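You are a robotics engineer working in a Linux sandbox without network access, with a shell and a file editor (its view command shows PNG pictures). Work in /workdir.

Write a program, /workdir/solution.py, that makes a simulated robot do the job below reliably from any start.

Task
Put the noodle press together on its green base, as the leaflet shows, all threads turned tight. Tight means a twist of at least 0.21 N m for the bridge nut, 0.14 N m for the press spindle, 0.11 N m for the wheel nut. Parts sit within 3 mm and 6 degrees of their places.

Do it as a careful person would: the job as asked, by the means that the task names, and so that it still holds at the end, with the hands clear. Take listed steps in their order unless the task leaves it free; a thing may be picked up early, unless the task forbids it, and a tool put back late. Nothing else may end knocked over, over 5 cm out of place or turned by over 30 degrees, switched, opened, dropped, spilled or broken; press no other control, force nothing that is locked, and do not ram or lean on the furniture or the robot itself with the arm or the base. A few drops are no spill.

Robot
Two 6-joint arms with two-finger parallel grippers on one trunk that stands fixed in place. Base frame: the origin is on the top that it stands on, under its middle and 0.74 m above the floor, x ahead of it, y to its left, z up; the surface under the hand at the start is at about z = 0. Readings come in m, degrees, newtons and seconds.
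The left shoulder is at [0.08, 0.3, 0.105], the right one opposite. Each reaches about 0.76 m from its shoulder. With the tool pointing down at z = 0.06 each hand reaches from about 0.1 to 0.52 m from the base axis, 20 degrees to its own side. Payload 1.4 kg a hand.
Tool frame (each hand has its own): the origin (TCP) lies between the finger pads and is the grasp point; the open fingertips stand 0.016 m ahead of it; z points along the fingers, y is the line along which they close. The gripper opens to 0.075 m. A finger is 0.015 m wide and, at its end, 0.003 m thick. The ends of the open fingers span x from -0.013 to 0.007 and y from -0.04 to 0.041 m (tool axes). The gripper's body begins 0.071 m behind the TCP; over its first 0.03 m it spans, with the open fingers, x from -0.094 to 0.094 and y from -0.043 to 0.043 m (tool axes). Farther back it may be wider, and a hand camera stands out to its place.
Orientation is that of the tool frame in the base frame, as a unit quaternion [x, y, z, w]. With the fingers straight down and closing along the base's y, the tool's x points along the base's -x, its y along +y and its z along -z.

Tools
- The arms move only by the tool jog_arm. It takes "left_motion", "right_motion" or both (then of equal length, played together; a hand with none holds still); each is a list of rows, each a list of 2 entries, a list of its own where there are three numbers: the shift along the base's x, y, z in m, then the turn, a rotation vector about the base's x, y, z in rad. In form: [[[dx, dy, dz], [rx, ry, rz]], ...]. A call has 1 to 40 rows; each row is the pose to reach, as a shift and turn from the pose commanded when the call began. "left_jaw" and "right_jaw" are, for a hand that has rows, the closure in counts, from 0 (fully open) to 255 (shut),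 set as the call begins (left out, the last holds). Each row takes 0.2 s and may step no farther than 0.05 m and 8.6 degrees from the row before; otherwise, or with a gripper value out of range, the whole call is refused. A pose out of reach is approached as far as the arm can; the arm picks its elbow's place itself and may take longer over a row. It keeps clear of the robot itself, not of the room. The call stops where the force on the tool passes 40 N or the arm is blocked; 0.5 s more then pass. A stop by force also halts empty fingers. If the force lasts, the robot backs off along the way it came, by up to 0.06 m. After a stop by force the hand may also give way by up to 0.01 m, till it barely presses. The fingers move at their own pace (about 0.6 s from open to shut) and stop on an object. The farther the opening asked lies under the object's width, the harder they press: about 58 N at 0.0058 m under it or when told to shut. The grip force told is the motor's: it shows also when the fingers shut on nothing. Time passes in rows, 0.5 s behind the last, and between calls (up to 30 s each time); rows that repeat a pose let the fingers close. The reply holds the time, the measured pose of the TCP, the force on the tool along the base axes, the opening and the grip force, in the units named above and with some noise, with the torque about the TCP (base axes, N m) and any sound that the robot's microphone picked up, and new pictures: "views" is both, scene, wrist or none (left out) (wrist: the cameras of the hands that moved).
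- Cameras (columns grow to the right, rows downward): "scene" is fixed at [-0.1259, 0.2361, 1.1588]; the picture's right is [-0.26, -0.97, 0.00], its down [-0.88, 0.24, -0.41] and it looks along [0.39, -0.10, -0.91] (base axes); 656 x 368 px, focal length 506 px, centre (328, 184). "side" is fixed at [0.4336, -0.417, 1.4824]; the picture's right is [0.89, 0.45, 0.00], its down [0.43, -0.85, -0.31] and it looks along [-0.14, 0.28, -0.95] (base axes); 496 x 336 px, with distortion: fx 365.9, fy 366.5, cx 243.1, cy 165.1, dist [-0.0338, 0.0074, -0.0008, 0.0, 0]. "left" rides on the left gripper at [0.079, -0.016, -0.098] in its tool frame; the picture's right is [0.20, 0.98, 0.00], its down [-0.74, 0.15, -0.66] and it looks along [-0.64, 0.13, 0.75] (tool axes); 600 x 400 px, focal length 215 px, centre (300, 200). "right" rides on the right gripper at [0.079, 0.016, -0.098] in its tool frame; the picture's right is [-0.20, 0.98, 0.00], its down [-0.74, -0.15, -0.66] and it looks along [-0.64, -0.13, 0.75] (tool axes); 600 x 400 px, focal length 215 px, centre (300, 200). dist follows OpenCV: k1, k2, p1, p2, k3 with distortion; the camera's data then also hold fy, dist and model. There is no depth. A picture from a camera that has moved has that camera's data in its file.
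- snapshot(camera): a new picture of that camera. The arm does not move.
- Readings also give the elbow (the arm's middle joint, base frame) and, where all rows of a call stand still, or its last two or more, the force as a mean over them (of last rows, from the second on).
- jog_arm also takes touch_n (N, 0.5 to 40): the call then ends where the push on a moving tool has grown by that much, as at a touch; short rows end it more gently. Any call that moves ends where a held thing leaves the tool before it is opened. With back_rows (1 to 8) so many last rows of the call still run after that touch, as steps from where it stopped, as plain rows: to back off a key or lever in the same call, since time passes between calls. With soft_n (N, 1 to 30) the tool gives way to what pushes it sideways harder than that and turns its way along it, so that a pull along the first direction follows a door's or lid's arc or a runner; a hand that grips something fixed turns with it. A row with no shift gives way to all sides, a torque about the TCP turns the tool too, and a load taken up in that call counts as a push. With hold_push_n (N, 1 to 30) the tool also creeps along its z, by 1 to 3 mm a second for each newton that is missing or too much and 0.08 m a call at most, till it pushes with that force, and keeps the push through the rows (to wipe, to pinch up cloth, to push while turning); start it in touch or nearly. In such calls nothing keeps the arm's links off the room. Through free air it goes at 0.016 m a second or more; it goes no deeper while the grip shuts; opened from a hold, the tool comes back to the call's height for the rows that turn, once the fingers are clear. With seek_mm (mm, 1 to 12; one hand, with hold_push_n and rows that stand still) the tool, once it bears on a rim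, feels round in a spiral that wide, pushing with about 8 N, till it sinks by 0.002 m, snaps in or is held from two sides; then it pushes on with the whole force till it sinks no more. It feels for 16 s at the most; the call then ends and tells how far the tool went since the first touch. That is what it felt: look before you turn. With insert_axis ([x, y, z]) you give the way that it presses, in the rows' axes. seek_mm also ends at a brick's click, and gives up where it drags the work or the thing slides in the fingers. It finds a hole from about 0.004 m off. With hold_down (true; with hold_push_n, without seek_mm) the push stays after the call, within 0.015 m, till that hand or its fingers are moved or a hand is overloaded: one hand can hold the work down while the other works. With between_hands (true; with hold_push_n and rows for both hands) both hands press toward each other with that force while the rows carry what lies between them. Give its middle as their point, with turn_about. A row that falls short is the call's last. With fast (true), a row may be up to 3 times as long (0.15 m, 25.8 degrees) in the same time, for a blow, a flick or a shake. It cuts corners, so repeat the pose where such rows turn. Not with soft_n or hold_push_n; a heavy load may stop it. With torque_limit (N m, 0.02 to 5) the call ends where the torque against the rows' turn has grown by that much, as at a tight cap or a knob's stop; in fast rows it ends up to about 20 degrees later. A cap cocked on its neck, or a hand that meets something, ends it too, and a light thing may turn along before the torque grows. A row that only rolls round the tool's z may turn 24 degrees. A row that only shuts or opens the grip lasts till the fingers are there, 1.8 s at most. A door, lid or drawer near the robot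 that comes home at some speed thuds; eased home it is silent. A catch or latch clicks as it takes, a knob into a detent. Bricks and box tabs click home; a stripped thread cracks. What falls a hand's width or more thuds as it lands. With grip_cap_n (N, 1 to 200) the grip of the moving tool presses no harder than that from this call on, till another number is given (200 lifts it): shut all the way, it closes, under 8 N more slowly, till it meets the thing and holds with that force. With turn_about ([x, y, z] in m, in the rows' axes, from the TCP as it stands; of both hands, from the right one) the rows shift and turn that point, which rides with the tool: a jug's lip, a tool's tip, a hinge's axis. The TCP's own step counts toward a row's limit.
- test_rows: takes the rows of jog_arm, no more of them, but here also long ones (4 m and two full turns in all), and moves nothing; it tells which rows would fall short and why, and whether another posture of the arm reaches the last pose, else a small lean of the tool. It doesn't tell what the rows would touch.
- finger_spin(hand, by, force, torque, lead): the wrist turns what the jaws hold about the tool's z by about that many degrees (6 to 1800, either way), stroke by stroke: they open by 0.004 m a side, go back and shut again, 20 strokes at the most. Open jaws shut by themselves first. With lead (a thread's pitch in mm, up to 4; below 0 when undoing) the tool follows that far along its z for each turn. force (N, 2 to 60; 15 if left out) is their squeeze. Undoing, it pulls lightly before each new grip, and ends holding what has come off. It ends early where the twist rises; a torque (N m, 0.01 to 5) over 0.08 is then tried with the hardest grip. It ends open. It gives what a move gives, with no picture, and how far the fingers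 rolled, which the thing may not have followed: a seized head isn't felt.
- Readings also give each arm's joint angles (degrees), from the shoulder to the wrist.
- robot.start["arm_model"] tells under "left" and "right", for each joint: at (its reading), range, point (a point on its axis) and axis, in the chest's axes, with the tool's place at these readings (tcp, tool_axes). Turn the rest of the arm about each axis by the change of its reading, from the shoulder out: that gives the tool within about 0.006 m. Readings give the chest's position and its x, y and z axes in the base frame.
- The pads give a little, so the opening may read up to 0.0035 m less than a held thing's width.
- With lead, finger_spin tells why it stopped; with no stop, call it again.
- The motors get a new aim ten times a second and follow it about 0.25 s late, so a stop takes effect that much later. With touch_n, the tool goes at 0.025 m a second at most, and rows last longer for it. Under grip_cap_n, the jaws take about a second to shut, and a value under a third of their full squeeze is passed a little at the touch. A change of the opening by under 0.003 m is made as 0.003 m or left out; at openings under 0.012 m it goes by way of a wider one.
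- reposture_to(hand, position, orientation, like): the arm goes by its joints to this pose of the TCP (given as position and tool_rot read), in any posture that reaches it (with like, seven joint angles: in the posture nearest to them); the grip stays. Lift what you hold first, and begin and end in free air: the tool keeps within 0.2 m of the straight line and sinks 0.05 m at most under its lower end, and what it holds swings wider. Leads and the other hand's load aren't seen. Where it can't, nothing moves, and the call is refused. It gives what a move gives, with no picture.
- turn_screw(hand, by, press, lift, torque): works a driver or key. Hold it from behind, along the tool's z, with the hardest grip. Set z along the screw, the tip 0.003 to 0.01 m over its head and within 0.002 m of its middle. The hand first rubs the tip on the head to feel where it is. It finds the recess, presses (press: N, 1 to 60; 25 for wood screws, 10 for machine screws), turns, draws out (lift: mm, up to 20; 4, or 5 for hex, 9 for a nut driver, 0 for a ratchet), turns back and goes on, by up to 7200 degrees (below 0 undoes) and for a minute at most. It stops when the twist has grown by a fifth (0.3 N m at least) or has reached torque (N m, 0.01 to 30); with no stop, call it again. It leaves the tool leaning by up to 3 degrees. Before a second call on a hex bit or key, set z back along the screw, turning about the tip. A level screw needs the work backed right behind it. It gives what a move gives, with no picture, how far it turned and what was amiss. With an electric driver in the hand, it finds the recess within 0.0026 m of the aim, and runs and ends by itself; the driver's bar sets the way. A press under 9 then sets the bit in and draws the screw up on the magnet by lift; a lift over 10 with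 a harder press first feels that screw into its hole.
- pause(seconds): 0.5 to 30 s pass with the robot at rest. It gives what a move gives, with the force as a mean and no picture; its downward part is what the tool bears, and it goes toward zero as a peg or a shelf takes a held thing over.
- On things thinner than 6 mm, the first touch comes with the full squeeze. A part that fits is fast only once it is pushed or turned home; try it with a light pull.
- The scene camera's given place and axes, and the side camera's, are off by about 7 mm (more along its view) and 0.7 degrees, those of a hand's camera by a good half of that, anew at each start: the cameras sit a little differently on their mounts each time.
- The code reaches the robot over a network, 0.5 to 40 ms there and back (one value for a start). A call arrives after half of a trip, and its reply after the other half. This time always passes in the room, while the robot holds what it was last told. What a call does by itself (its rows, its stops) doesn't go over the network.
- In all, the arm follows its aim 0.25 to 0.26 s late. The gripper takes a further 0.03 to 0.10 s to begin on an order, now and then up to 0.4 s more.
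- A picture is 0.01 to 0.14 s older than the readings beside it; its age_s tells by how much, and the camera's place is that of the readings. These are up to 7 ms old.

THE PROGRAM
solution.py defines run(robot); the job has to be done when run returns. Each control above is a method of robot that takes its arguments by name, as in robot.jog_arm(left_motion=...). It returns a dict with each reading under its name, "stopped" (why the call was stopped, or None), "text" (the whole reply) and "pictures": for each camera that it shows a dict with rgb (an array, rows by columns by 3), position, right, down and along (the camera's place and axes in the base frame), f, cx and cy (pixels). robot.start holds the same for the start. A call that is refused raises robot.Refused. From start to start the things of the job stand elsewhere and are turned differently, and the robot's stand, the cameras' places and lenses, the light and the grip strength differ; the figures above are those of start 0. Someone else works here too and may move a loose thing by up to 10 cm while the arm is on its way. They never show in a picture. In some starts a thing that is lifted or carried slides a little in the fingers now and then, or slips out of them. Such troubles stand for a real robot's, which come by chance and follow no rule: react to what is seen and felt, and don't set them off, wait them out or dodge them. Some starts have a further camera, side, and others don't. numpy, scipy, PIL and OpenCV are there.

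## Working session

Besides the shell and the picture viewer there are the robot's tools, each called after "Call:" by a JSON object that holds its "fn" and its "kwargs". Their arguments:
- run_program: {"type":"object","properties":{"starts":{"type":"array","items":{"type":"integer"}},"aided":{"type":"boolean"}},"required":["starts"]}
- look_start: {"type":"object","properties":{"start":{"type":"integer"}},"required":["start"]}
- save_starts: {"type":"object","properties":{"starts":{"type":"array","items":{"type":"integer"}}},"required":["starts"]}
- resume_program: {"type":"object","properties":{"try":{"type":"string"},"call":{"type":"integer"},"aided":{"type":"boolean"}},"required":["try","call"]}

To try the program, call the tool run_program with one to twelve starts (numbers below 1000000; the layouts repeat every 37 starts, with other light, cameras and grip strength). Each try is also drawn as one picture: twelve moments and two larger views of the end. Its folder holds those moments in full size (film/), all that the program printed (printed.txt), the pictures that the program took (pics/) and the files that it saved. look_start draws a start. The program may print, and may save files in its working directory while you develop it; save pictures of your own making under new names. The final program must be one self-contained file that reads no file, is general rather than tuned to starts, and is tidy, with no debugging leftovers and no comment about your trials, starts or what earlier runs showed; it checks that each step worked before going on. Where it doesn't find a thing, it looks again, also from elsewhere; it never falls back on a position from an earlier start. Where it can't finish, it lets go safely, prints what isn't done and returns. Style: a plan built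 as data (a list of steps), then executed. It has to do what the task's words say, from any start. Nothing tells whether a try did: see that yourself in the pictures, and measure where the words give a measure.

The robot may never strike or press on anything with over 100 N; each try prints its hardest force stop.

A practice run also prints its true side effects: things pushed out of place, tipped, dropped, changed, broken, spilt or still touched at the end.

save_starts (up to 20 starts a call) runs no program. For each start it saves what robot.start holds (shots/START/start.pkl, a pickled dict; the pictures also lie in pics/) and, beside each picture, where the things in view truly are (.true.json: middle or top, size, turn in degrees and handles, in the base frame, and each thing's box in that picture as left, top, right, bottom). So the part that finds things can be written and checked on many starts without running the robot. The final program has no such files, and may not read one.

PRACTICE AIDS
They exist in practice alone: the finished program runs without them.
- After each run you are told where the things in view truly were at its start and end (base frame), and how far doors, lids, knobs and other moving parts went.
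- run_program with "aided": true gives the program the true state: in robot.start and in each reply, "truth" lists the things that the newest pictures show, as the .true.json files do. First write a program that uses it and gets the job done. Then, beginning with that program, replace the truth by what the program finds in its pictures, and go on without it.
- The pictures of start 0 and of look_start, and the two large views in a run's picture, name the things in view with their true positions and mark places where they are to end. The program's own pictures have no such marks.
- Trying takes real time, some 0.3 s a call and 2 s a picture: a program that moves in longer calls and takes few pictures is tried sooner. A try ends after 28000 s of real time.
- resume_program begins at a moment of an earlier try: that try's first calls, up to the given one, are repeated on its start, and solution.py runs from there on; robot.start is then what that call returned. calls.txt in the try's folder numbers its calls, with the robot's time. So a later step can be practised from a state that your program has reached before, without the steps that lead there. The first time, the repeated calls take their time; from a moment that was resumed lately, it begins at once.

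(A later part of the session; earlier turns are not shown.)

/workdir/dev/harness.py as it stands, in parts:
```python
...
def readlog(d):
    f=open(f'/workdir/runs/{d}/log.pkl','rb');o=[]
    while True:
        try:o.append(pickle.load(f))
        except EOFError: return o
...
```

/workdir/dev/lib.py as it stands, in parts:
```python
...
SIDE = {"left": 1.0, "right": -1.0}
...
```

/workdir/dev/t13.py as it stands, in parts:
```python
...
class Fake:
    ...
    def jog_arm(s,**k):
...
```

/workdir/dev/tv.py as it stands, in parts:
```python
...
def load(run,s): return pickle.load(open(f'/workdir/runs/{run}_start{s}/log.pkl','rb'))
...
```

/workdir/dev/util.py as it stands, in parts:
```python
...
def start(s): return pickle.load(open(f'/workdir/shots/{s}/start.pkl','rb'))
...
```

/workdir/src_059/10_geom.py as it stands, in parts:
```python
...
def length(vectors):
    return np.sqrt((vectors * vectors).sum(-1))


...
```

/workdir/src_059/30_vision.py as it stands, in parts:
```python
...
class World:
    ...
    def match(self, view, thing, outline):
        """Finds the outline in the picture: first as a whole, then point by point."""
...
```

Call:
{"fn": "resume_program", "kwargs": {"try": "059_start185", "call": 376}}

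```text
start 185: the program ran to its end; ended at 628 s after 0 calls; force stops 0; side effects: none; picture: runs/060_start185/film.png
truly, at the start (base frame, m): drip pan middle [0.304, 0.275, 0.009], turned 25.0 degrees; noodle sieve middle [0.206, 0.447, 0.013], turned -155.0 degrees; barrel yoke middle [0.443, 0.292, 0.008], turned -87.0 degrees; noodle die middle [0.074, -0.165, 0.007], turned -35.0 degrees; dough barrel middle [0.33, -0.222, 0.03], turned 107.0 degrees; wooden plunger middle [0.403, -0.358, 0.04], turned -112.0 degrees; thrust pad middle [0.479, 0.019, 0.009], turned -75.0 degrees; press bridge middle [0.562, 0.441, 0.012], turned 86.0 degrees; short pillar middle [0.238, 0.049, 0.028], turned 26.0 degrees; tall pillar middle [0.404, -0.146, 0.05], turned -67.0 degrees; short pillar middle [0.192, 0.15, 0.028], turned -34.0 degrees; tall pillar middle [0.488, -0.184, 0.05], turned -98.0 degrees; hand wheel middle [0.453, 0.463, 0.006], turned -85.0 degrees; bridge nut middle [0.562, -0.225, 0.01], turned 114.0 degrees; bridge nut middle [0.302, -0.34, 0.01], turned -99.0 degrees; press spindle middle [0.614, -0.33, 0.013], turned -3.0 degrees
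truly, at the end (base frame, m): drip pan middle [0.361, 0.051, 0.027], turned -14.0 degrees; noodle sieve middle [0.36, 0.05, 0.034], turned 135.0 degrees; barrel yoke middle [0.361, 0.05, 0.081], turned -90.0 degrees; noodle die middle [0.36, 0.051, 0.09], turned 85.0 degrees; dough barrel middle [0.36, 0.051, 0.116], turned 157.0 degrees; wooden plunger middle [0.36, 0.051, 0.126], turned -72.0 degrees; thrust pad middle [0.36, 0.05, 0.167], turned -23.0 degrees; press bridge middle [0.562, 0.441, 0.012], turned 86.0 degrees; short pillar middle [0.361, 0.132, 0.046], turned 15.0 degrees; tall pillar middle [0.361, 0.132, 0.133], turned -57.0 degrees; short pillar middle [0.36, -0.032, 0.046], turned -65.0 degrees; tall pillar middle [0.488, -0.184, 0.05], turned -98.0 degrees; hand wheel middle [0.453, 0.463, 0.006], turned -85.0 degrees; bridge nut middle [0.562, -0.225, 0.01], turned 114.0 degrees; bridge nut middle [0.302, -0.34, 0.01], turned -99.0 degrees; press spindle middle [0.614, -0.33, 0.013], turned -3.0 degrees
```

```bash
cd /workdir/runs/059_start185; cat pics/725_left.json | head -c 600; echo; python - <<'E'
import glob,os,re
calls=[l.split() for l in open('calls.txt')]
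print(len(calls),set(c[3] for c in calls))
F=sorted({int(os.path.basename(f).split('_')[0]) for f in glob.glob('pics/*.png')})
print(F[-50:])
import itertools
print([(c[0],c[1]) for c in calls[440::20]])
print([(c[0],c[3]) for c in calls if c[3]!='jog_arm'])
E
python - <<'E'
import glob,cv2,numpy as np,os
F=sorted(glob.glob('/workdir/runs/059_start185/pics/*.png'),key=lambda f:int(os.path.basename(f).split('_')[0]))
F=[f for f in F if 640<int(os.path.basename(f).split('_')[0])<945][:48]
ims=[]
for f in F:
    o=cv2.resize(cv2.imread(f),(180,120),interpolation=cv2.INTER_AREA);cv2.putText(o,os.path.basename(f)[:-4],(2,12),0,.45,(0,255,255),1);ims.append(o)
while len(ims)%8: ims.append(0*ims[0])
cv2.imwrite('/workdir/v/a.png',np.vstack([np.hstack(ims[i:i+8]) for i in range(0,len(ims),8)]))
E
```

```text
{"position": [0.2098, 0.1531, 0.2753], "right": [-0.7812, 0.2646, -0.5654], "down": [0.3841, 0.9177, -0.1013], "along": [0.4921, -0.2964, -0.8186], "f": 214.9, "cx": 300.0, "cy": 200.0, "age_s": 0.026}
946 {'snapshot', 'jog_arm', 'test_rows'}
[546, 554, 623, 629, 631, 639, 642, 644, 649, 655, 661, 725, 730, 733, 736, 739, 747, 750, 751, 752, 754, 762, 766, 768, 772, 774, 778, 783, 786, 797, 798, 804, 811, 865, 871, 873, 880, 884, 886, 905, 911, 913, 917, 920, 922, 928, 930, 936, 942, 1010]
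[('441', '732.2'), ('461', '765.4'), ('481', '797.0'), ('501', '844.6'), ('521', '915.9'), ('541', '1016.7'), ('561', '1104.1'), ('581', '1133.5'), ('601', '1167.9'), ('621', '1247.9'), ('641', '1351.7'), ('661', '1433.3'), ('681', '1480.5'), ('701', '1520.2'), ('721', '1569.6'), ('741', '1599.2'), ('761', '1671.2'), ('781', '1794.3'), ('801', '1886.0'), ('821', '1922.6'), ('841', '1948.5'), ('861', '1986.0'), ('881', '2025.9'), ('901', '2120.2'), ('921', '2213.9'), ('941', '2299.5')]
[('36', 'snapshot'), ('37', 'snapshot'), ('38', 'test_rows'), ('76', 'test_rows'), ('140', 'test_rows'), ('203', 'test_rows'), ('204', 'test_rows'), ('206', 'test_rows'), ('573', 'test_rows'), ('692', 'snapshot'), ('693', 'snapshot')]
```

View /workdir/v/a.png

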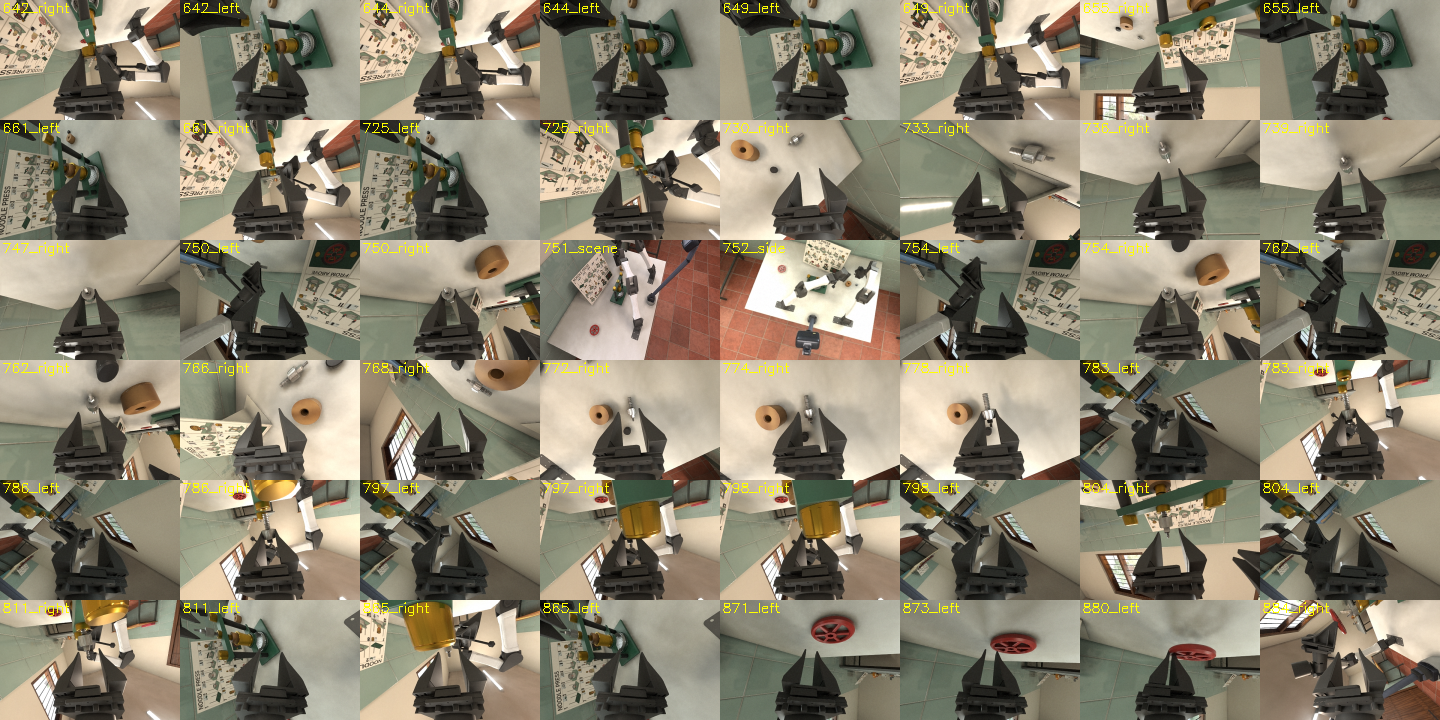

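Call:
{"fn": "resume_program", "kwargs": {"try": "059_start185", "call": 720}}

```text
start 185: the program ran to its end; ended at 1566 s after 0 calls; force stops 0; side effects: np spindle is still touched; picture: runs/061_start185/film.png
truly, at the start (base frame, m): drip pan middle [0.304, 0.275, 0.009], turned 25.0 degrees; noodle sieve middle [0.206, 0.447, 0.013], turned -155.0 degrees; barrel yoke middle [0.443, 0.292, 0.008], turned -87.0 degrees; noodle die middle [0.074, -0.165, 0.007], turned -35.0 degrees; dough barrel middle [0.33, -0.222, 0.03], turned 107.0 degrees; wooden plunger middle [0.403, -0.358, 0.04], turned -112.0 degrees; thrust pad middle [0.479, 0.019, 0.009], turned -75.0 degrees; press bridge middle [0.562, 0.441, 0.012], turned 86.0 degrees; short pillar middle [0.238, 0.049, 0.028], turned 26.0 degrees; tall pillar middle [0.404, -0.146, 0.05], turned -67.0 degrees; short pillar middle [0.192, 0.15, 0.028], turned -34.0 degrees; tall pillar middle [0.488, -0.184, 0.05], turned -98.0 degrees; hand wheel middle [0.453, 0.463, 0.006], turned -85.0 degrees; bridge nut middle [0.562, -0.225, 0.01], turned 114.0 degrees; bridge nut middle [0.302, -0.34, 0.01], turned -99.0 degrees; press spindle middle [0.614, -0.33, 0.013], turned -3.0 degrees
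truly, at the end (base frame, m): drip pan middle [0.361, 0.051, 0.027], turned -14.0 degrees; noodle sieve middle [0.36, 0.05, 0.034], turned 135.0 degrees; barrel yoke middle [0.36, 0.05, 0.081], turned -90.0 degrees; noodle die middle [0.361, 0.05, 0.09], turned 85.0 degrees; dough barrel middle [0.362, 0.05, 0.116], turned 157.0 degrees; wooden plunger middle [0.363, 0.05, 0.126], turned -74.0 degrees; thrust pad middle [0.364, 0.05, 0.167], turned -24.0 degrees; press bridge middle [0.36, 0.05, 0.195], turned 90.0 degrees; short pillar middle [0.36, 0.132, 0.045], turned 16.0 degrees; tall pillar middle [0.36, 0.132, 0.133], turned -57.0 degrees; short pillar middle [0.36, -0.032, 0.045], turned -65.0 degrees; tall pillar middle [0.36, -0.032, 0.133], turned -68.0 degrees; hand wheel middle [0.453, 0.463, 0.006], turned -85.0 degrees; bridge nut middle [0.36, 0.132, 0.207], turned -154.0 degrees; bridge nut middle [0.36, -0.032, 0.207], turned -20.0 degrees; press spindle middle [0.447, -0.056, 0.237], turned -105.0 degrees
```

Call:
{"fn": "resume_program", "kwargs": {"try": "059_start185", "call": 440}}

```text
start 185: the program ran to its end; ended at 732 s after 0 calls; force stops 0; side effects: none; picture: runs/062_start185/film.png
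truly, at the start (base frame, m): drip pan middle [0.304, 0.275, 0.009], turned 25.0 degrees; noodle sieve middle [0.206, 0.447, 0.013], turned -155.0 degrees; barrel yoke middle [0.443, 0.292, 0.008], turned -87.0 degrees; noodle die middle [0.074, -0.165, 0.007], turned -35.0 degrees; dough barrel middle [0.33, -0.222, 0.03], turned 107.0 degrees; wooden plunger middle [0.403, -0.358, 0.04], turned -112.0 degrees; thrust pad middle [0.479, 0.019, 0.009], turned -75.0 degrees; press bridge middle [0.562, 0.441, 0.012], turned 86.0 degrees; short pillar middle [0.238, 0.049, 0.028], turned 26.0 degrees; tall pillar middle [0.404, -0.146, 0.05], turned -67.0 degrees; short pillar middle [0.192, 0.15, 0.028], turned -34.0 degrees; tall pillar middle [0.488, -0.184, 0.05], turned -98.0 degrees; hand wheel middle [0.453, 0.463, 0.006], turned -85.0 degrees; bridge nut middle [0.562, -0.225, 0.01], turned 114.0 degrees; bridge nut middle [0.302, -0.34, 0.01], turned -99.0 degrees; press spindle middle [0.614, -0.33, 0.013], turned -3.0 degrees
truly, at the end (base frame, m): drip pan middle [0.361, 0.051, 0.027], turned -14.0 degrees; noodle sieve middle [0.36, 0.05, 0.034], turned 135.0 degrees; barrel yoke middle [0.361, 0.05, 0.081], turned -90.0 degrees; noodle die middle [0.36, 0.051, 0.09], turned 85.0 degrees; dough barrel middle [0.36, 0.051, 0.116], turned 157.0 degrees; wooden plunger middle [0.36, 0.051, 0.126], turned -72.0 degrees; thrust pad middle [0.36, 0.05, 0.167], turned -23.0 degrees; press bridge middle [0.36, 0.05, 0.195], turned 90.0 degrees; short pillar middle [0.361, 0.132, 0.046], turned 15.0 degrees; tall pillar middle [0.361, 0.132, 0.133], turned -57.0 degrees; short pillar middle [0.36, -0.032, 0.046], turned -65.0 degrees; tall pillar middle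 [0.361, -0.031, 0.133], turned -68.0 degrees; hand wheel middle [0.453, 0.463, 0.006], turned -85.0 degrees; bridge nut middle [0.562, -0.225, 0.01], turned 114.0 degrees; bridge nut middle [0.302, -0.34, 0.01], turned -99.0 degrees; press spindle middle [0.614, -0.33, 0.013], turned -3.0 degrees
```

Call:
{"fn": "resume_program", "kwargs": {"try": "059_start185", "call": 574}}

```text
start 185: the program ran to its end; ended at 1123 s after 0 calls; force stops 0; side effects: none; picture: runs/063_start185/film.png
truly, at the start (base frame, m): drip pan middle [0.304, 0.275, 0.009], turned 25.0 degrees; noodle sieve middle [0.206, 0.447, 0.013], turned -155.0 degrees; barrel yoke middle [0.443, 0.292, 0.008], turned -87.0 degrees; noodle die middle [0.074, -0.165, 0.007], turned -35.0 degrees; dough barrel middle [0.33, -0.222, 0.03], turned 107.0 degrees; wooden plunger middle [0.403, -0.358, 0.04], turned -112.0 degrees; thrust pad middle [0.479, 0.019, 0.009], turned -75.0 degrees; press bridge middle [0.562, 0.441, 0.012], turned 86.0 degrees; short pillar middle [0.238, 0.049, 0.028], turned 26.0 degrees; tall pillar middle [0.404, -0.146, 0.05], turned -67.0 degrees; short pillar middle [0.192, 0.15, 0.028], turned -34.0 degrees; tall pillar middle [0.488, -0.184, 0.05], turned -98.0 degrees; hand wheel middle [0.453, 0.463, 0.006], turned -85.0 degrees; bridge nut middle [0.562, -0.225, 0.01], turned 114.0 degrees; bridge nut middle [0.302, -0.34, 0.01], turned -99.0 degrees; press spindle middle [0.614, -0.33, 0.013], turned -3.0 degrees
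truly, at the end (base frame, m): drip pan middle [0.361, 0.051, 0.027], turned -14.0 degrees; noodle sieve middle [0.36, 0.05, 0.034], turned 135.0 degrees; barrel yoke middle [0.36, 0.05, 0.081], turned -90.0 degrees; noodle die middle [0.361, 0.05, 0.09], turned 85.0 degrees; dough barrel middle [0.362, 0.05, 0.116], turned 157.0 degrees; wooden plunger middle [0.363, 0.05, 0.126], turned -74.0 degrees; thrust pad middle [0.364, 0.05, 0.167], turned -24.0 degrees; press bridge middle [0.36, 0.05, 0.195], turned 90.0 degrees; short pillar middle [0.36, 0.132, 0.045], turned 16.0 degrees; tall pillar middle [0.36, 0.132, 0.133], turned -57.0 degrees; short pillar middle [0.36, -0.032, 0.046], turned -65.0 degrees; tall pillar middle [0.36, -0.032, 0.133], turned -68.0 degrees; hand wheel middle [0.453, 0.463, 0.006], turned -85.0 degrees; bridge nut middle [0.36, 0.132, 0.207], turned -154.0 degrees; bridge nut middle [0.302, -0.34, 0.01], turned -99.0 degrees; press spindle middle [0.614, -0.33, 0.013], turned -3.0 degrees
```

```bash
cd /workdir; python - <<'E'
import glob,cv2,numpy as np,os,json
F=sorted(glob.glob('/workdir/runs/059_start185/pics/*.png'),key=lambda f:(int(os.path.basename(f).split('_')[0]),f))
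F=[f for f in F if 476<int(os.path.basename(f).split('_')[0])<625]
ims=[]
for f in F:
    o=cv2.resize(cv2.imread(f),(300,200),interpolation=cv2.INTER_AREA);cv2.putText(o,os.path.basename(f)[:-4],(2,12),0,.45,(0,255,255),1);ims.append(o)
    print(os.path.basename(f)[:-4],json.load(open(f[:-4]+'.json'))['position'],end='; ')
while len(ims)%5: ims.append(0*ims[0])
cv2.imwrite('/workdir/v/a.png',np.vstack([np.hstack(ims[i:i+5]) for i in range(0,len(ims),5)]))
E
sed -n '440,574p' runs/059_start185/calls.txt | awk '{printf "%s:%.1f ",$1,$2-p;p=$2}'
```

```text
479_left [0.2628, 0.1187, 0.2622]; 479_right [0.1817, -0.113, 0.2926]; 484_right [0.4504, -0.1666, 0.0906]; 486_right [0.4498, -0.1663, 0.0505]; 490_right [0.4459, -0.1689, 0.0754]; 494_left [0.2008, 0.0453, 0.146]; 494_right [0.2612, -0.2324, 0.095]; 496_left [0.2008, 0.0453, 0.1459]; 496_right [0.2585, -0.2328, 0.0789]; 503_left [0.2008, 0.0455, 0.1456]; 503_right [0.2604, -0.2328, 0.0578]; 508_left [0.3054, -0.0921, 0.0827]; 510_left [0.3074, -0.0926, 0.0472]; 519_left [0.3047, -0.0902, 0.0721]; 523_left [0.2496, 0.0823, 0.2617]; 523_right [0.5111, -0.0897, 0.2506]; 525_left [0.2482, 0.0844, 0.2399]; 525_right [0.5111, -0.0896, 0.2506]; 532_left [0.2498, 0.0871, 0.2245]; 532_right [0.5128, -0.089, 0.2498]; 540_left [0.2485, 0.0924, 0.2129]; 540_right [0.5128, -0.0884, 0.2505]; 546_left [0.3198, 0.2751, 0.2151]; 546_right [0.5128, -0.0883, 0.2504]; 554_left [0.2506, 0.0876, 0.2695]; 554_right [0.509, -0.0861, 0.2469]; 623_left [0.2405, 0.1232, 0.2533]; 623_right [0.5082, -0.0844, 0.2466]; 440:731.5 441:0.7 442:1.4 443:1.0 444:1.7 445:0.8 446:3.2 447:5.7 448:0.8 449:1.8 450:0.7 451:1.3 452:1.5 453:1.4 454:0.7 455:0.9 456:1.6 457:0.7 458:1.8 459:3.3 460:0.7 461:2.2 462:0.7 463:1.7 464:0.7 465:1.4 466:0.7 467:0.8 468:0.7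 469:0.8 470:1.4 471:1.7 472:0.8 473:7.3 474:4.8 475:1.5 476:0.7 477:1.8 478:0.7 479:2.0 480:0.7 481:0.7 482:0.8 483:1.3 484:1.4 485:0.7 486:1.1 487:1.5 488:0.8 489:0.7 490:17.9 491:0.8 492:0.7 493:6.2 494:1.5 495:1.3 496:1.0 497:1.5 498:0.8 499:1.7 500:4.4 501:1.5 502:0.8 503:5.6 504:4.5 505:1.7 506:0.8 507:1.7 508:0.8 509:0.7 510:0.8 511:0.8 512:7.7 513:4.4 514:6.1 515:4.3 516:6.6 517:4.3 518:5.8 519:4.1 520:5.4 521:4.4 522:0.7 523:2.8 524:2.1 525:5.7 526:4.4 527:5.7 528:4.4 529:7.3 530:4.4 531:7.5 532:4.4 533:5.3 534:4.3 535:8.2 536:4.3 537:6.6 538:4.3 539:6.5 540:4.4 541:7.5 542:4.3 543:5.4 544:4.3 545:6.2 546:4.3 547:8.6 548:4.3 549:7.5 550:4.4 551:8.5 552:4.4 553:5.0 554:3.6 555:2.7 556:2.1 557:2.6 558:2.1 559:2.6 560:2.1 561:2.4 562:1.9 563:0.8 564:2.3 565:2.1 566:2.6 567:0.7 568:1.0 569:1.5 570:0.7 571:1.6 572:3.1 573:0.0 574:0.8 
```

View /workdir/v/a.png

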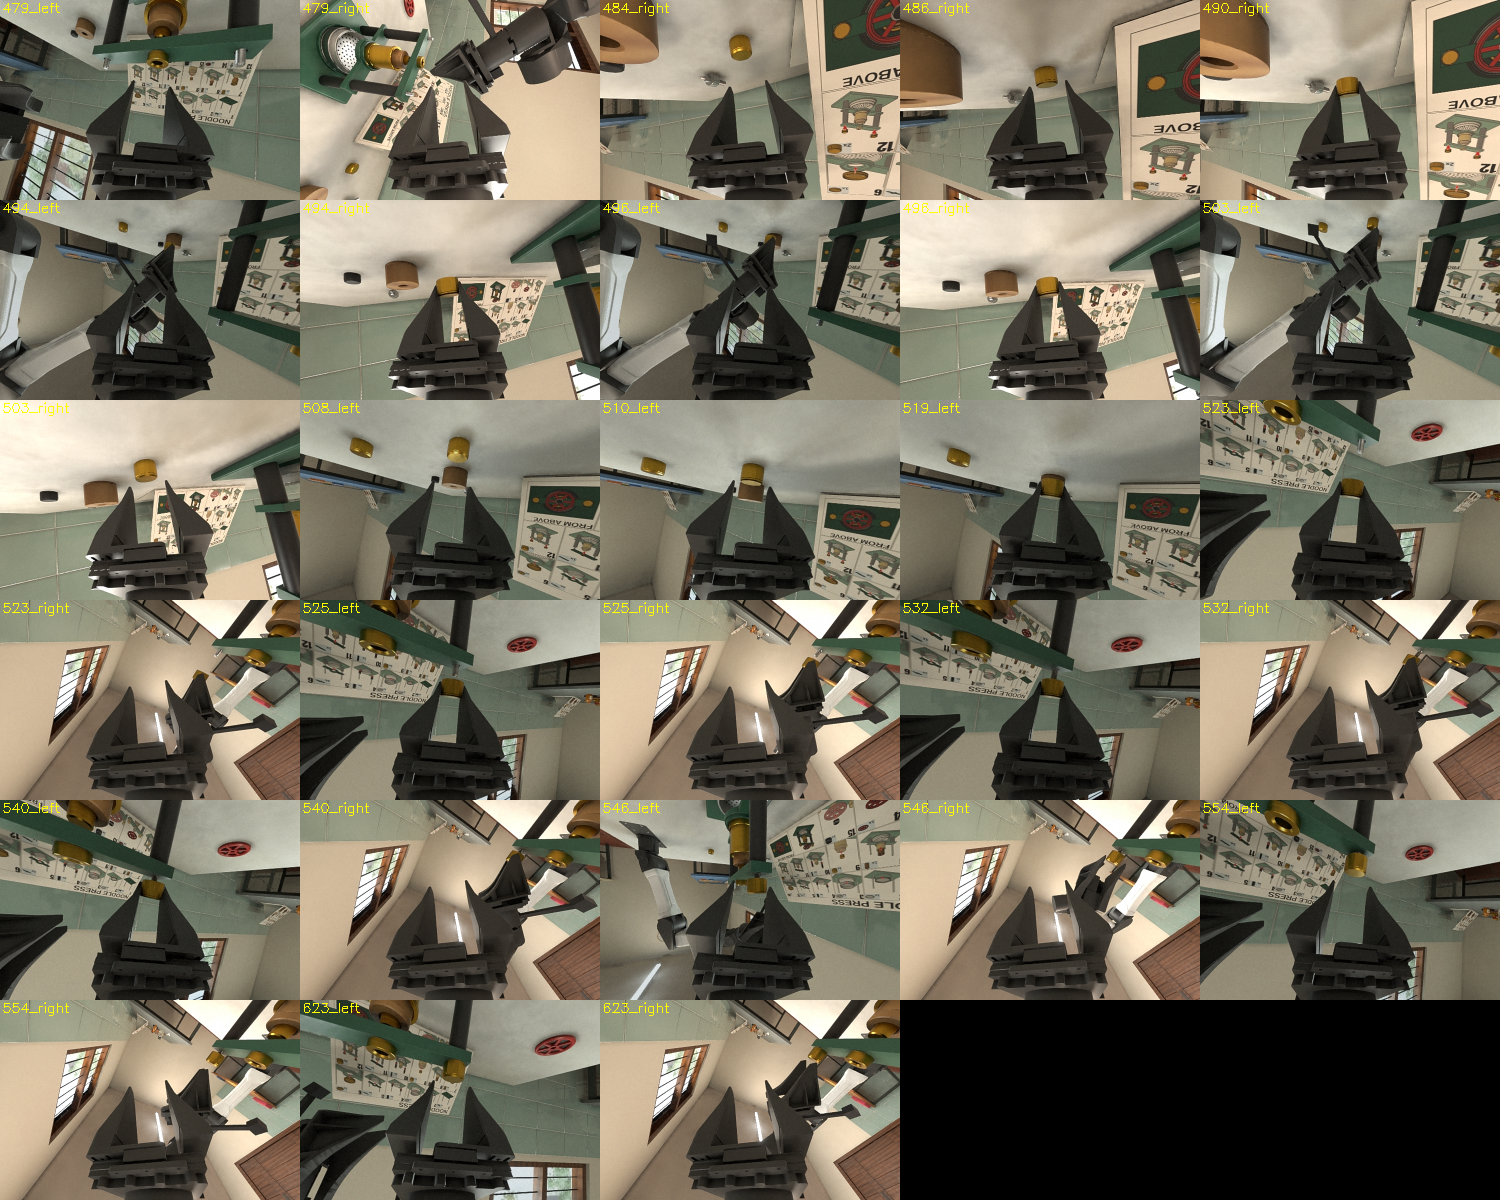

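Call:
{"fn": "resume_program", "kwargs": {"try": "059_start185", "call": 489}}

```text
start 185: the program ran to its end; ended at 805 s after 0 calls; force stops 0; side effects: np nut0 is still touched; picture: runs/064_start185/film.png
truly, at the start (base frame, m): drip pan middle [0.304, 0.275, 0.009], turned 25.0 degrees; noodle sieve middle [0.206, 0.447, 0.013], turned -155.0 degrees; barrel yoke middle [0.443, 0.292, 0.008], turned -87.0 degrees; noodle die middle [0.074, -0.165, 0.007], turned -35.0 degrees; dough barrel middle [0.33, -0.222, 0.03], turned 107.0 degrees; wooden plunger middle [0.403, -0.358, 0.04], turned -112.0 degrees; thrust pad middle [0.479, 0.019, 0.009], turned -75.0 degrees; press bridge middle [0.562, 0.441, 0.012], turned 86.0 degrees; short pillar middle [0.238, 0.049, 0.028], turned 26.0 degrees; tall pillar middle [0.404, -0.146, 0.05], turned -67.0 degrees; short pillar middle [0.192, 0.15, 0.028], turned -34.0 degrees; tall pillar middle [0.488, -0.184, 0.05], turned -98.0 degrees; hand wheel middle [0.453, 0.463, 0.006], turned -85.0 degrees; bridge nut middle [0.562, -0.225, 0.01], turned 114.0 degrees; bridge nut middle [0.302, -0.34, 0.01], turned -99.0 degrees; press spindle middle [0.614, -0.33, 0.013], turned -3.0 degrees
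truly, at the end (base frame, m): drip pan middle [0.361, 0.051, 0.027], turned -14.0 degrees; noodle sieve middle [0.36, 0.05, 0.034], turned 135.0 degrees; barrel yoke middle [0.361, 0.05, 0.081], turned -90.0 degrees; noodle die middle [0.36, 0.051, 0.09], turned 85.0 degrees; dough barrel middle [0.36, 0.051, 0.116], turned 157.0 degrees; wooden plunger middle [0.36, 0.051, 0.126], turned -72.0 degrees; thrust pad middle [0.36, 0.05, 0.167], turned -23.0 degrees; press bridge middle [0.36, 0.05, 0.195], turned 90.0 degrees; short pillar middle [0.361, 0.132, 0.046], turned 15.0 degrees; tall pillar middle [0.361, 0.132, 0.133], turned -57.0 degrees; short pillar middle [0.36, -0.032, 0.046], turned -65.0 degrees; tall pillar middle [0.361, -0.031, 0.133], turned -68.0 degrees; hand wheel middle [0.453, 0.463, 0.006], turned -85.0 degrees; bridge nut middle [0.359, 0.131, 0.224], turned -131.0 degrees; bridge nut middle [0.302, -0.34, 0.01], turned -99.0 degrees; press spindle middle [0.614, -0.33, 0.013], turned -3.0 degrees
```

Call:
{"fn": "resume_program", "kwargs": {"try": "059_start185", "call": 499}}

```text
start 185: the program ran to its end; ended at 839 s after 0 calls; force stops 0; side effects: none; picture: runs/065_start185/film.png
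truly, at the start (base frame, m): drip pan middle [0.304, 0.275, 0.009], turned 25.0 degrees; noodle sieve middle [0.206, 0.447, 0.013], turned -155.0 degrees; barrel yoke middle [0.443, 0.292, 0.008], turned -87.0 degrees; noodle die middle [0.074, -0.165, 0.007], turned -35.0 degrees; dough barrel middle [0.33, -0.222, 0.03], turned 107.0 degrees; wooden plunger middle [0.403, -0.358, 0.04], turned -112.0 degrees; thrust pad middle [0.479, 0.019, 0.009], turned -75.0 degrees; press bridge middle [0.562, 0.441, 0.012], turned 86.0 degrees; short pillar middle [0.238, 0.049, 0.028], turned 26.0 degrees; tall pillar middle [0.404, -0.146, 0.05], turned -67.0 degrees; short pillar middle [0.192, 0.15, 0.028], turned -34.0 degrees; tall pillar middle [0.488, -0.184, 0.05], turned -98.0 degrees; hand wheel middle [0.453, 0.463, 0.006], turned -85.0 degrees; bridge nut middle [0.562, -0.225, 0.01], turned 114.0 degrees; bridge nut middle [0.302, -0.34, 0.01], turned -99.0 degrees; press spindle middle [0.614, -0.33, 0.013], turned -3.0 degrees
truly, at the end (base frame, m): drip pan middle [0.361, 0.051, 0.027], turned -14.0 degrees; noodle sieve middle [0.36, 0.05, 0.034], turned 136.0 degrees; barrel yoke middle [0.36, 0.05, 0.081], turned -90.0 degrees; noodle die middle [0.361, 0.05, 0.09], turned 85.0 degrees; dough barrel middle [0.362, 0.05, 0.116], turned 157.0 degrees; wooden plunger middle [0.363, 0.05, 0.126], turned -74.0 degrees; thrust pad middle [0.364, 0.05, 0.167], turned -24.0 degrees; press bridge middle [0.36, 0.05, 0.195], turned 90.0 degrees; short pillar middle [0.36, 0.132, 0.046], turned 16.0 degrees; tall pillar middle [0.36, 0.132, 0.133], turned -57.0 degrees; short pillar middle [0.36, -0.032, 0.046], turned -65.0 degrees; tall pillar middle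 [0.36, -0.032, 0.133], turned -68.0 degrees; hand wheel middle [0.453, 0.463, 0.006], turned -85.0 degrees; bridge nut middle [0.36, 0.132, 0.214], turned 153.0 degrees; bridge nut middle [0.302, -0.34, 0.01], turned -99.0 degrees; press spindle middle [0.614, -0.33, 0.013], turned -3.0 degrees
```

```bash
cd /workdir; cat > solution.py <<'E'
def run(robot):
    print(robot.start['left_position'],robot.start['left_force'])
    r=robot.jog_arm(left_motion=[[[0,0,0],[0,0,0]]],hold_push_n=6,seek_mm=5,insert_axis=[0,0,-1])
    print(r['time'],r['left_position'],r['left_force'],r['text'].split('\n')[-3:])
E
for s in 157 158 159 160 161 162 163 164 165 147 179 182; do awk -v s=$s '/^STEP/{k=$3" "$4} / FEEL /{printf "%s %s: %s\n",s,k,$0} /went since/{print "      ",$0} / FELT /{print "      ",$0}' runs/056_start$s/notes.txt; done | cut -c1-110 | grep -A2 "nut:\|spindle:\|pillar:" | grep -v "^--" | head -60; for s in 157 158 159 160 161 162 163 164 165 147 179 182; do awk '/^STEP/{k=$3" "$4} / FEEL /{print k}' runs/056_start$s/notes.txt; done | sort | uniq -c
```

```text
161 short pillar: 130 FEEL [191.7] [  1.1   0.7 191.7] 0 [-3.0, -2.1, 5.7] 0.03 22.7 55.9
       135 FELT [114.9] [ -0.2  -0.6 114.9] 0 [0.0, -0.2, -0.4] 0.02 22.7 55.9
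161 short pillar: 168 FEEL [191.8] [  0.2  -1.6 191.8] 0 [-1.0, 1.7, 4.2] 0.01 22.0 56.2
       175 FELT [112.9] [  0.2   0.3 112.9] 0 [2.4, -3.5, 0.7] -0.01 22.0 56.0
162 short pillar: 162 FEEL [191.7] [  0.5   0.8 191.7] 0 [-4.0, -4.0, 6.8] -0.03 22.8 57.3
       166 FELT [115.2] [ -0.   -0.6 115.2] 0 [0.1, -0.4, -0.7] -0.04 22.8 56.7
162 tall pillar: 400 FEEL [127.1] [  0.4   1.7 127.1] 0 [-0.8, -1.2, 7.1] 0.02 22.8 56.8
       407 FELT [47.9] [-0.  -0.4 47.9] 0 [-0.1, -0.1, -0.5] -0.02 22.8 57.0
162 bridge nut: 531 FEEL [14.] [ 2.   9.9 14. ] 2 [1.4, 4.1, 3.5] -0.03 26.7 57.3
       536 !! the right tool went since the first touch: [-0.0014, 0.0062, -0.0077]
       539 FELT [-6.4] [ 8.7 25.1 -6.4] 0 [-1.7, 1.6, 2.4] -0.03 26.7 57.2
164 short pillar: 164 FEEL [175.5] [  0.3  -0.6 175.5] 0 [-3.8, 4.9, 7.5] 0.01 22.2 54.7
       169 !! the left tool went since the first touch: [-0.0004, -0.0002, -0.0695]
       172 FELT [106.1] [ -0.5  -0.1 106.1] 0 [-2.0, 1.3, -0.5] 0.04 22.2 54.9
164 short pillar: 208 FEEL [191.5] [  1.1  -0.9 191.5] 0 [-1.5, 1.0, 4.8] 0.02 22.2 55.0
       211 !! the left tool went since the first touch: [0.0006, -0.0008, -0.0614]
       214 FELT [130.1] [  0.4  -0.6 130.1] 0 [0.0, 1.2, -1.1] 0.04 22.2 54.9
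165 bridge nut: 507 FEEL [14.1] [ 1.   1.5 14.1] 0 [-2.2, -1.3, 8.2] 0.02 26.8 50.9
       511 !! the left tool went since the first touch: [0.0005, 0.0006, -0.0014]
       513 FELT [6.] [ 0.6 -0.4  6. ] 0 [-1.1, -0.3, 1.1] -0.04 26.8 51.8
179 short pillar: 132 FEEL [191.3] [  1.7   0.2 191.3] 0 [-2.2, 0.9, 4.8] 0.01 22.6 57.9
       137 FELT [116.6] [  0.   -0.1 116.6] 0 [0.2, 0.0, -0.1] 0.02 22.6 57.5
179 press bridge: 480 FEEL [29.1 28.9] [ 2.4 -1.5 29. ] 0 [-0.2, -1.2, 4.3] -0.05 25.2 57.9
182 short pillar: 138 FEEL [191.3] [  0.8   0.7 191.3] 0 [-2.7, -1.3, 5.9] 0.02 22.9 51.3
       143 !! the right tool went since the first touch: [0.0, -0.0012, -0.0704]
       147 FELT [119.4] [ -0.6  -0.6 119.4] 0 [0.4, -0.6, -0.4] 0.0 22.9 51.1
      2 bridge nut
      1 noodle sieve
      2 press bridge
      7 short pillar
      1 tall pillar
```

Call:
{"fn": "resume_program", "kwargs": {"try": "059_start185", "call": 489}}

```text
start 185: the program ran to its end; ended at 823 s after 1 calls; force stops 0; side effects: np nut0 is still touched; picture: runs/066_start185/film.png
truly, at the start (base frame, m): drip pan middle [0.304, 0.275, 0.009], turned 25.0 degrees; noodle sieve middle [0.206, 0.447, 0.013], turned -155.0 degrees; barrel yoke middle [0.443, 0.292, 0.008], turned -87.0 degrees; noodle die middle [0.074, -0.165, 0.007], turned -35.0 degrees; dough barrel middle [0.33, -0.222, 0.03], turned 107.0 degrees; wooden plunger middle [0.403, -0.358, 0.04], turned -112.0 degrees; thrust pad middle [0.479, 0.019, 0.009], turned -75.0 degrees; press bridge middle [0.562, 0.441, 0.012], turned 86.0 degrees; short pillar middle [0.238, 0.049, 0.028], turned 26.0 degrees; tall pillar middle [0.404, -0.146, 0.05], turned -67.0 degrees; short pillar middle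 [0.192, 0.15, 0.028], turned -34.0 degrees; tall pillar middle [0.488, -0.184, 0.05], turned -98.0 degrees; hand wheel middle [0.453, 0.463, 0.006], turned -85.0 degrees; bridge nut middle [0.562, -0.225, 0.01], turned 114.0 degrees; bridge nut middle [0.302, -0.34, 0.01], turned -99.0 degrees; press spindle middle [0.614, -0.33, 0.013], turned -3.0 degrees
truly, at the end (base frame, m): drip pan middle [0.361, 0.051, 0.027], turned -14.0 degrees; noodle sieve middle [0.36, 0.05, 0.034], turned 135.0 degrees; barrel yoke middle [0.36, 0.05, 0.081], turned -90.0 degrees; noodle die middle [0.36, 0.051, 0.09], turned 85.0 degrees; dough barrel middle [0.36, 0.051, 0.116], turned 157.0 degrees; wooden plunger middle [0.36, 0.051, 0.126], turned -72.0 degrees; thrust pad middle [0.36, 0.05, 0.167], turned -23.0 degrees; press bridge middle [0.36, 0.05, 0.195], turned 90.0 degrees; short pillar middle [0.361, 0.132, 0.046], turned 16.0 degrees; tall pillar middle [0.361, 0.132, 0.133], turned -57.0 degrees; short pillar middle [0.36, -0.032, 0.046], turned -65.0 degrees; tall pillar middle [0.361, -0.031, 0.133], turned -68.0 degrees; hand wheel middle [0.453, 0.463, 0.006], turned -85.0 degrees; bridge nut middle [0.36, 0.132, 0.214], turned -128.0 degrees; bridge nut middle [0.302, -0.34, 0.01], turned -99.0 degrees; press spindle middle [0.614, -0.33, 0.013], turned -3.0 degrees
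[0.3604, 0.1441, 0.2233] [-0.4, -0.6, -0.4]
823.2 [0.3629, 0.1465, 0.2097] [1.6, -3.5, 5.3] ['the left tool went since the first touch: [0.0008, 0.0009, -0.0015]', 'chest position: [-0.0001, 0.0002, 0.1051]', 'chest axes: [[1.0, 0.0, 0.0], [0.0, 1.0, 0.0001], [0.0, -0.0001, 1.0]]']
```

```bash
cd /workdir; cat > solution.py <<'E'
def run(robot):
    print(robot.start['text'][:420])
E
```

```text
(no output)
```

Call:
{"fn": "resume_program", "kwargs": {"try": "059_start185", "call": 493}}

```text
start 185: the program ran to its end; ended at 831 s after 0 calls; force stops 0; side effects: np nut0 is still touched; picture: runs/067_start185/film.png
truly, at the start (base frame, m): drip pan middle [0.304, 0.275, 0.009], turned 25.0 degrees; noodle sieve middle [0.206, 0.447, 0.013], turned -155.0 degrees; barrel yoke middle [0.443, 0.292, 0.008], turned -87.0 degrees; noodle die middle [0.074, -0.165, 0.007], turned -35.0 degrees; dough barrel middle [0.33, -0.222, 0.03], turned 107.0 degrees; wooden plunger middle [0.403, -0.358, 0.04], turned -112.0 degrees; thrust pad middle [0.479, 0.019, 0.009], turned -75.0 degrees; press bridge middle [0.562, 0.441, 0.012], turned 86.0 degrees; short pillar middle [0.238, 0.049, 0.028], turned 26.0 degrees; tall pillar middle [0.404, -0.146, 0.05], turned -67.0 degrees; short pillar middle [0.192, 0.15, 0.028], turned -34.0 degrees; tall pillar middle [0.488, -0.184, 0.05], turned -98.0 degrees; hand wheel middle [0.453, 0.463, 0.006], turned -85.0 degrees; bridge nut middle [0.562, -0.225, 0.01], turned 114.0 degrees; bridge nut middle [0.302, -0.34, 0.01], turned -99.0 degrees; press spindle middle [0.614, -0.33, 0.013], turned -3.0 degrees
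truly, at the end (base frame, m): drip pan middle [0.361, 0.051, 0.027], turned -14.0 degrees; noodle sieve middle [0.36, 0.05, 0.034], turned 135.0 degrees; barrel yoke middle [0.36, 0.05, 0.081], turned -90.0 degrees; noodle die middle [0.36, 0.051, 0.09], turned 85.0 degrees; dough barrel middle [0.36, 0.051, 0.116], turned 157.0 degrees; wooden plunger middle [0.36, 0.051, 0.126], turned -72.0 degrees; thrust pad middle [0.36, 0.05, 0.167], turned -23.0 degrees; press bridge middle [0.36, 0.05, 0.195], turned 90.0 degrees; short pillar middle [0.361, 0.132, 0.046], turned 16.0 degrees; tall pillar middle [0.361, 0.132, 0.133], turned -57.0 degrees; short pillar middle [0.36, -0.032, 0.046], turned -65.0 degrees; tall pillar middle [0.361, -0.031, 0.133], turned -68.0 degrees; hand wheel middle [0.453, 0.463, 0.006], turned -85.0 degrees; bridge nut middle [0.36, 0.132, 0.214], turned 128.0 degrees; bridge nut middle [0.302, -0.34, 0.01], turned -99.0 degrees; press spindle middle [0.614, -0.33, 0.013], turned -3.0 degrees
time: 830.9
left_position: [0.3683, 0.138, 0.2124]
left_tool_rot: [0.623, 0.645, -0.294, 0.33]
left_force: [3.3, -5.2, 5.5]
left_torque: [-0.28, 0.7, 0.06]
left_gripper_width: 0.027
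left_finger_force: 58.3
left_joint angles: [10.9, 2.8, 0.0, 89.6, 68.7, 40.1, -68.2]
left_elbow: [0.0919, 0.294, 0.3689]
right_position: [0.4792, 0.0248, 0.2957]
right_tool_rot: [0.705, -0.347, -0.253, -0.565]
right_force: [-0.2, 0.3, 0.3
```

```bash
cd /workdir; cmp dev/good059.py dev/lib.py && echo "good059 = lib"; cat > solution.py <<'E'
def run(robot):
    def show(tag,r): print(tag,r['left_position'],r['left_force'],r['left_gripper_width'])
    show('start',robot.start)
    still=[[[0,0,0],[0,0,0]]]
    show('open',robot.jog_arm(left_motion=still,left_jaw=105))
    show('up',robot.jog_arm(left_motion=[[[0,0,z],[0,0,0]] for z in (.003,.01,.016,.02)]))
    show('up',robot.jog_arm(left_motion=[[[0,0,z],[0,0,0]] for z in (.003,.008,.013,.015)]))
E
```

```text
good059 = lib
```

Call:
{"fn": "resume_program", "kwargs": {"try": "059_start185", "call": 495}}

```text
start 185: the program ran to its end; ended at 837 s after 3 calls; force stops 0; side effects: none; picture: runs/068_start185/film.png
truly, at the start (base frame, m): drip pan middle [0.304, 0.275, 0.009], turned 25.0 degrees; noodle sieve middle [0.206, 0.447, 0.013], turned -155.0 degrees; barrel yoke middle [0.443, 0.292, 0.008], turned -87.0 degrees; noodle die middle [0.074, -0.165, 0.007], turned -35.0 degrees; dough barrel middle [0.33, -0.222, 0.03], turned 107.0 degrees; wooden plunger middle [0.403, -0.358, 0.04], turned -112.0 degrees; thrust pad middle [0.479, 0.019, 0.009], turned -75.0 degrees; press bridge middle [0.562, 0.441, 0.012], turned 86.0 degrees; short pillar middle [0.238, 0.049, 0.028], turned 26.0 degrees; tall pillar middle [0.404, -0.146, 0.05], turned -67.0 degrees; short pillar middle [0.192, 0.15, 0.028], turned -34.0 degrees; tall pillar middle [0.488, -0.184, 0.05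], turned -98.0 degrees; hand wheel middle [0.453, 0.463, 0.006], turned -85.0 degrees; bridge nut middle [0.562, -0.225, 0.01], turned 114.0 degrees; bridge nut middle [0.302, -0.34, 0.01], turned -99.0 degrees; press spindle middle [0.614, -0.33, 0.013], turned -3.0 degrees
truly, at the end (base frame, m): drip pan middle [0.361, 0.051, 0.027], turned -14.0 degrees; noodle sieve middle [0.36, 0.05, 0.034], turned 136.0 degrees; barrel yoke middle [0.36, 0.05, 0.081], turned -90.0 degrees; noodle die middle [0.361, 0.05, 0.09], turned 85.0 degrees; dough barrel middle [0.362, 0.05, 0.116], turned 157.0 degrees; wooden plunger middle [0.363, 0.05, 0.126], turned -74.0 degrees; thrust pad middle [0.364, 0.05, 0.167], turned -24.0 degrees; press bridge middle [0.36, 0.05, 0.195], turned 90.0 degrees; short pillar middle [0.36, 0.132, 0.046], turned 16.0 degrees; tall pillar middle [0.36, 0.132, 0.133], turned -57.0 degrees; short pillar middle [0.36, -0.032, 0.046], turned -65.0 degrees; tall pillar middle [0.36, -0.032, 0.133], turned -68.0 degrees; hand wheel middle [0.453, 0.463, 0.006], turned -85.0 degrees; bridge nut middle [0.36, 0.132, 0.214], turned 152.0 degrees; bridge nut middle [0.302, -0.34, 0.01], turned -99.0 degrees; press spindle middle [0.614, -0.33, 0.013], turned -3.0 degrees
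start [0.3583, 0.1374, 0.2124] [8.7, -4.6, 4.7] 0.0274
open [0.3571, 0.1494, 0.2009] [0.8, -0.4, 0.5] 0.0445
up [0.353, 0.1524, 0.2174] [-2.2, -0.5, -1.9] 0.0445
up [0.3514, 0.1525, 0.2336] [-1.2, -0.1, -1.5] 0.0445
```

```bash
cd /workdir/dev; export OMP_NUM_THREADS=1; cat > t4.py <<'E'
from harness import *
import glob
A=[]
for d in sorted(glob.glob('../runs/056_*')):
    d=os.path.basename(d);L=[x for x in readlog(d) if x[1]=='jog_arm']
    steps=[];k=0
    for l in open(f'../runs/{d}/notes.txt'):
        if l.startswith('STEP'): k=l.strip()[5:]
        m=re.match(r'(\d+) ',l)
        if m: steps.append((int(m[1]),k))
    for (n0,_,k0,r0),(n,_,k,r) in zip(L,L[1:]):
        for h in SIDE:
            if h+'_jaw' in k and len(k[h+'_motion'])==1 and r0[h+'_finger_force']>15 and r[h+'_finger_force']<5:
                F=np.array(r0[h+'_force']);dp=(np.array(r[h+'_position'])-r0[h+'_position'])*1e3
                A.append((length(F[:2]),length(dp[:2]),F[2],dp[2],d[-3:],n,next((s for m,s in steps if m>=n),'')))
X=np.array([a[:4] for a in A]);print(len(A))
for lo,hi in ((0,1),(1,2),(2,3),(3,4),(4,5),(5,7),(7,30)):
    k=(X[:,0]>=lo)&(X[:,0]<hi)
    if k.any(): print(lo,hi,k.sum(),'spring',np.percentile(X[k,1],[50,90,100]).round(1))
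for a in sorted(A,key=lambda a:-a[0])[:22]: print(np.round(a[:4],1),*a[4:])
E
python t4.py; printf 'def run(robot):\n    print(robot.start["text"][:150])\n' > ../solution.py; sed -n '120,140p' ../runs/059_start187/calls.txt | tr '\n' ';'
```

```text
300
0 1 119 spring [0.6 2.6 5.1]
1 2 106 spring [0.5 3.7 6. ]
2 3 42 spring [0.8 1.8 6.2]
3 4 20 spring [0.8 1.9 5.9]
4 5 8 spring [0.7 1.2 1.3]
5 7 5 spring [1.4 2.8 3.6]
[6.8 0.6 5.8 0.3] 165 518 12 bridge nut
[ 6.3  1.1 -6.   0. ] 182 707 14 press spindle
[ 5.4  1.6 -5.7  0.3] 162 762 13 bridge nut
[ 5.2  1.4 -6.1  0. ] 179 641 13 bridge nut
[ 5.   3.6 -4.8  4.9] 165 599 13 bridge nut
[ 4.8  0.7 -4.2  7.5] 165 730 14 press spindle
[4.7 1.3 1.9 0.2] 179 401 9 tall pillar
[ 4.6  0.9 -0.6  0.5] 147 788 14 press spindle
[ 4.5  0.  -0.8  0.2] 157 745 14 press spindle
[ 4.2  0.4 -4.1  1.7] 158 996 14 press spindle
[ 4.2  0.7 -5.4  0.1] 163 635 13 bridge nut
[ 4.2  1.1 -5.8  3.1] 159 572 13 bridge nut
[ 4.1  0.6 -1.2  0.1] 159 372 9 tall pillar
[ 3.9  1.  -3.6  1.1] 157 456 12 bridge nut
[ 3.9  0.8 -4.1  1.4] 157 691 14 press spindle
[ 3.7  0.8 -3.8  0.5] 161 695 14 press spindle
[ 3.7  1.  -3.2 -0.4] 159 696 14 press spindle
[ 3.7  0.8 -3.6  0.6] 161 570 13 bridge nut
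[ 3.6  1.5 -2.8  1. ] 164 739 14 press spindle
[3.6 0.4 0.4 0.8] 158 689 10 tall pillar
[3.6 5.9 1.9 2.7] 147 228 4 barrel yoke
[ 3.6  0.4 -4.5 -0.1] 158 841 13 bridge nut
120 232.2 s jog_arm;121 233.9 s jog_arm;122 238.4 s jog_arm;123 239.9 s jog_arm;124 239.9 s test_rows;125 240.8 s jog_arm;126 245.2 s jog_arm;127 245.9 s jog_arm;128 247.5 s jog_arm;129 248.2 s jog_arm;130 249.7 s jog_arm;131 250.6 s jog_arm;132 252.8 s jog_arm;133 258.1 s jog_arm;134 260.2 s jog_arm;135 260.9 s jog_arm;136 264.9 s jog_arm;137 265.6 s jog_arm;138 271.1 s jog_arm;139 271.8 s jog_arm;140 273.0 s test_rows;
```

Call:
{"fn": "resume_program", "kwargs": {"try": "059_start187", "call": 136}}

```text
start 187: the program ran to its end; ended at 265 s after 0 calls; force stops 0; side effects: none; picture: runs/069_start187/film.png
truly, at the start (base frame, m): drip pan middle [0.142, 0.469, 0.009], turned -127.0 degrees; noodle sieve middle [0.545, 0.664, 0.013], turned 168.0 degrees; barrel yoke middle [0.395, 0.49, 0.008], turned -61.0 degrees; noodle die middle [0.11, 0.167, 0.007], turned 7.0 degrees; dough barrel middle [0.098, 0.005, 0.03], turned 176.0 degrees; wooden plunger middle [0.464, -0.179, 0.04], turned -6.0 degrees; thrust pad middle [0.426, 0.004, 0.009], turned -48.0 degrees; press bridge middle [0.577, 0.487, 0.012], turned -61.0 degrees; short pillar middle [0.255, 0.373, 0.028], turned -107.0 degrees; tall pillar middle [0.375, 0.075, 0.05], turned -127.0 degrees; short pillar middle [0.192, 0.201, 0.028], turned -6.0 degrees; tall pillar middle [0.379, -0.006, 0.05], turned -91.0 degrees; hand wheel middle [0.339, 0.701, 0.006], turned 0.0 degrees; bridge nut middle [0.473, 0.219, 0.01], turned 73.0 degrees; bridge nut middle [0.428, -0.306, 0.01], turned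 56.0 degrees; press spindle middle [0.478, 0.121, 0.013], turned 72.0 degrees
truly, at the end (base frame, m): drip pan middle [0.359, 0.249, 0.027], turned -134.0 degrees; noodle sieve middle [0.358, 0.249, 0.034], turned 96.0 degrees; barrel yoke middle [0.395, 0.49, 0.008], turned -61.0 degrees; noodle die middle [0.11, 0.167, 0.007], turned 7.0 degrees; dough barrel middle [0.098, 0.005, 0.03], turned 176.0 degrees; wooden plunger middle [0.464, -0.179, 0.04], turned -6.0 degrees; thrust pad middle [0.426, 0.004, 0.009], turned -48.0 degrees; press bridge middle [0.577, 0.487, 0.012], turned -61.0 degrees; short pillar middle [0.254, 0.374, 0.028], turned -91.0 degrees; tall pillar middle [0.375, 0.075, 0.05], turned -127.0 degrees; short pillar middle [0.192, 0.201, 0.028], turned -6.0 degrees; tall pillar middle [0.379, -0.006, 0.05], turned -91.0 degrees; hand wheel middle [0.339, 0.701, 0.006], turned 0.0 degrees; bridge nut middle [0.473, 0.219, 0.01], turned 73.0 degrees; bridge nut middle [0.428, -0.306, 0.01], turned 56.0 degrees; press spindle middle [0.478, 0.121, 0.013], turned 72.0 degrees
time: 264.9
left_position: [0.2736, 0.3667, 0.1356]
left_tool_rot: [0.739, 0.647, 0.144, 0.116]
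left_force: [0.4, -0.5, -0.2]
left_torque: [0.03, 0.03
```

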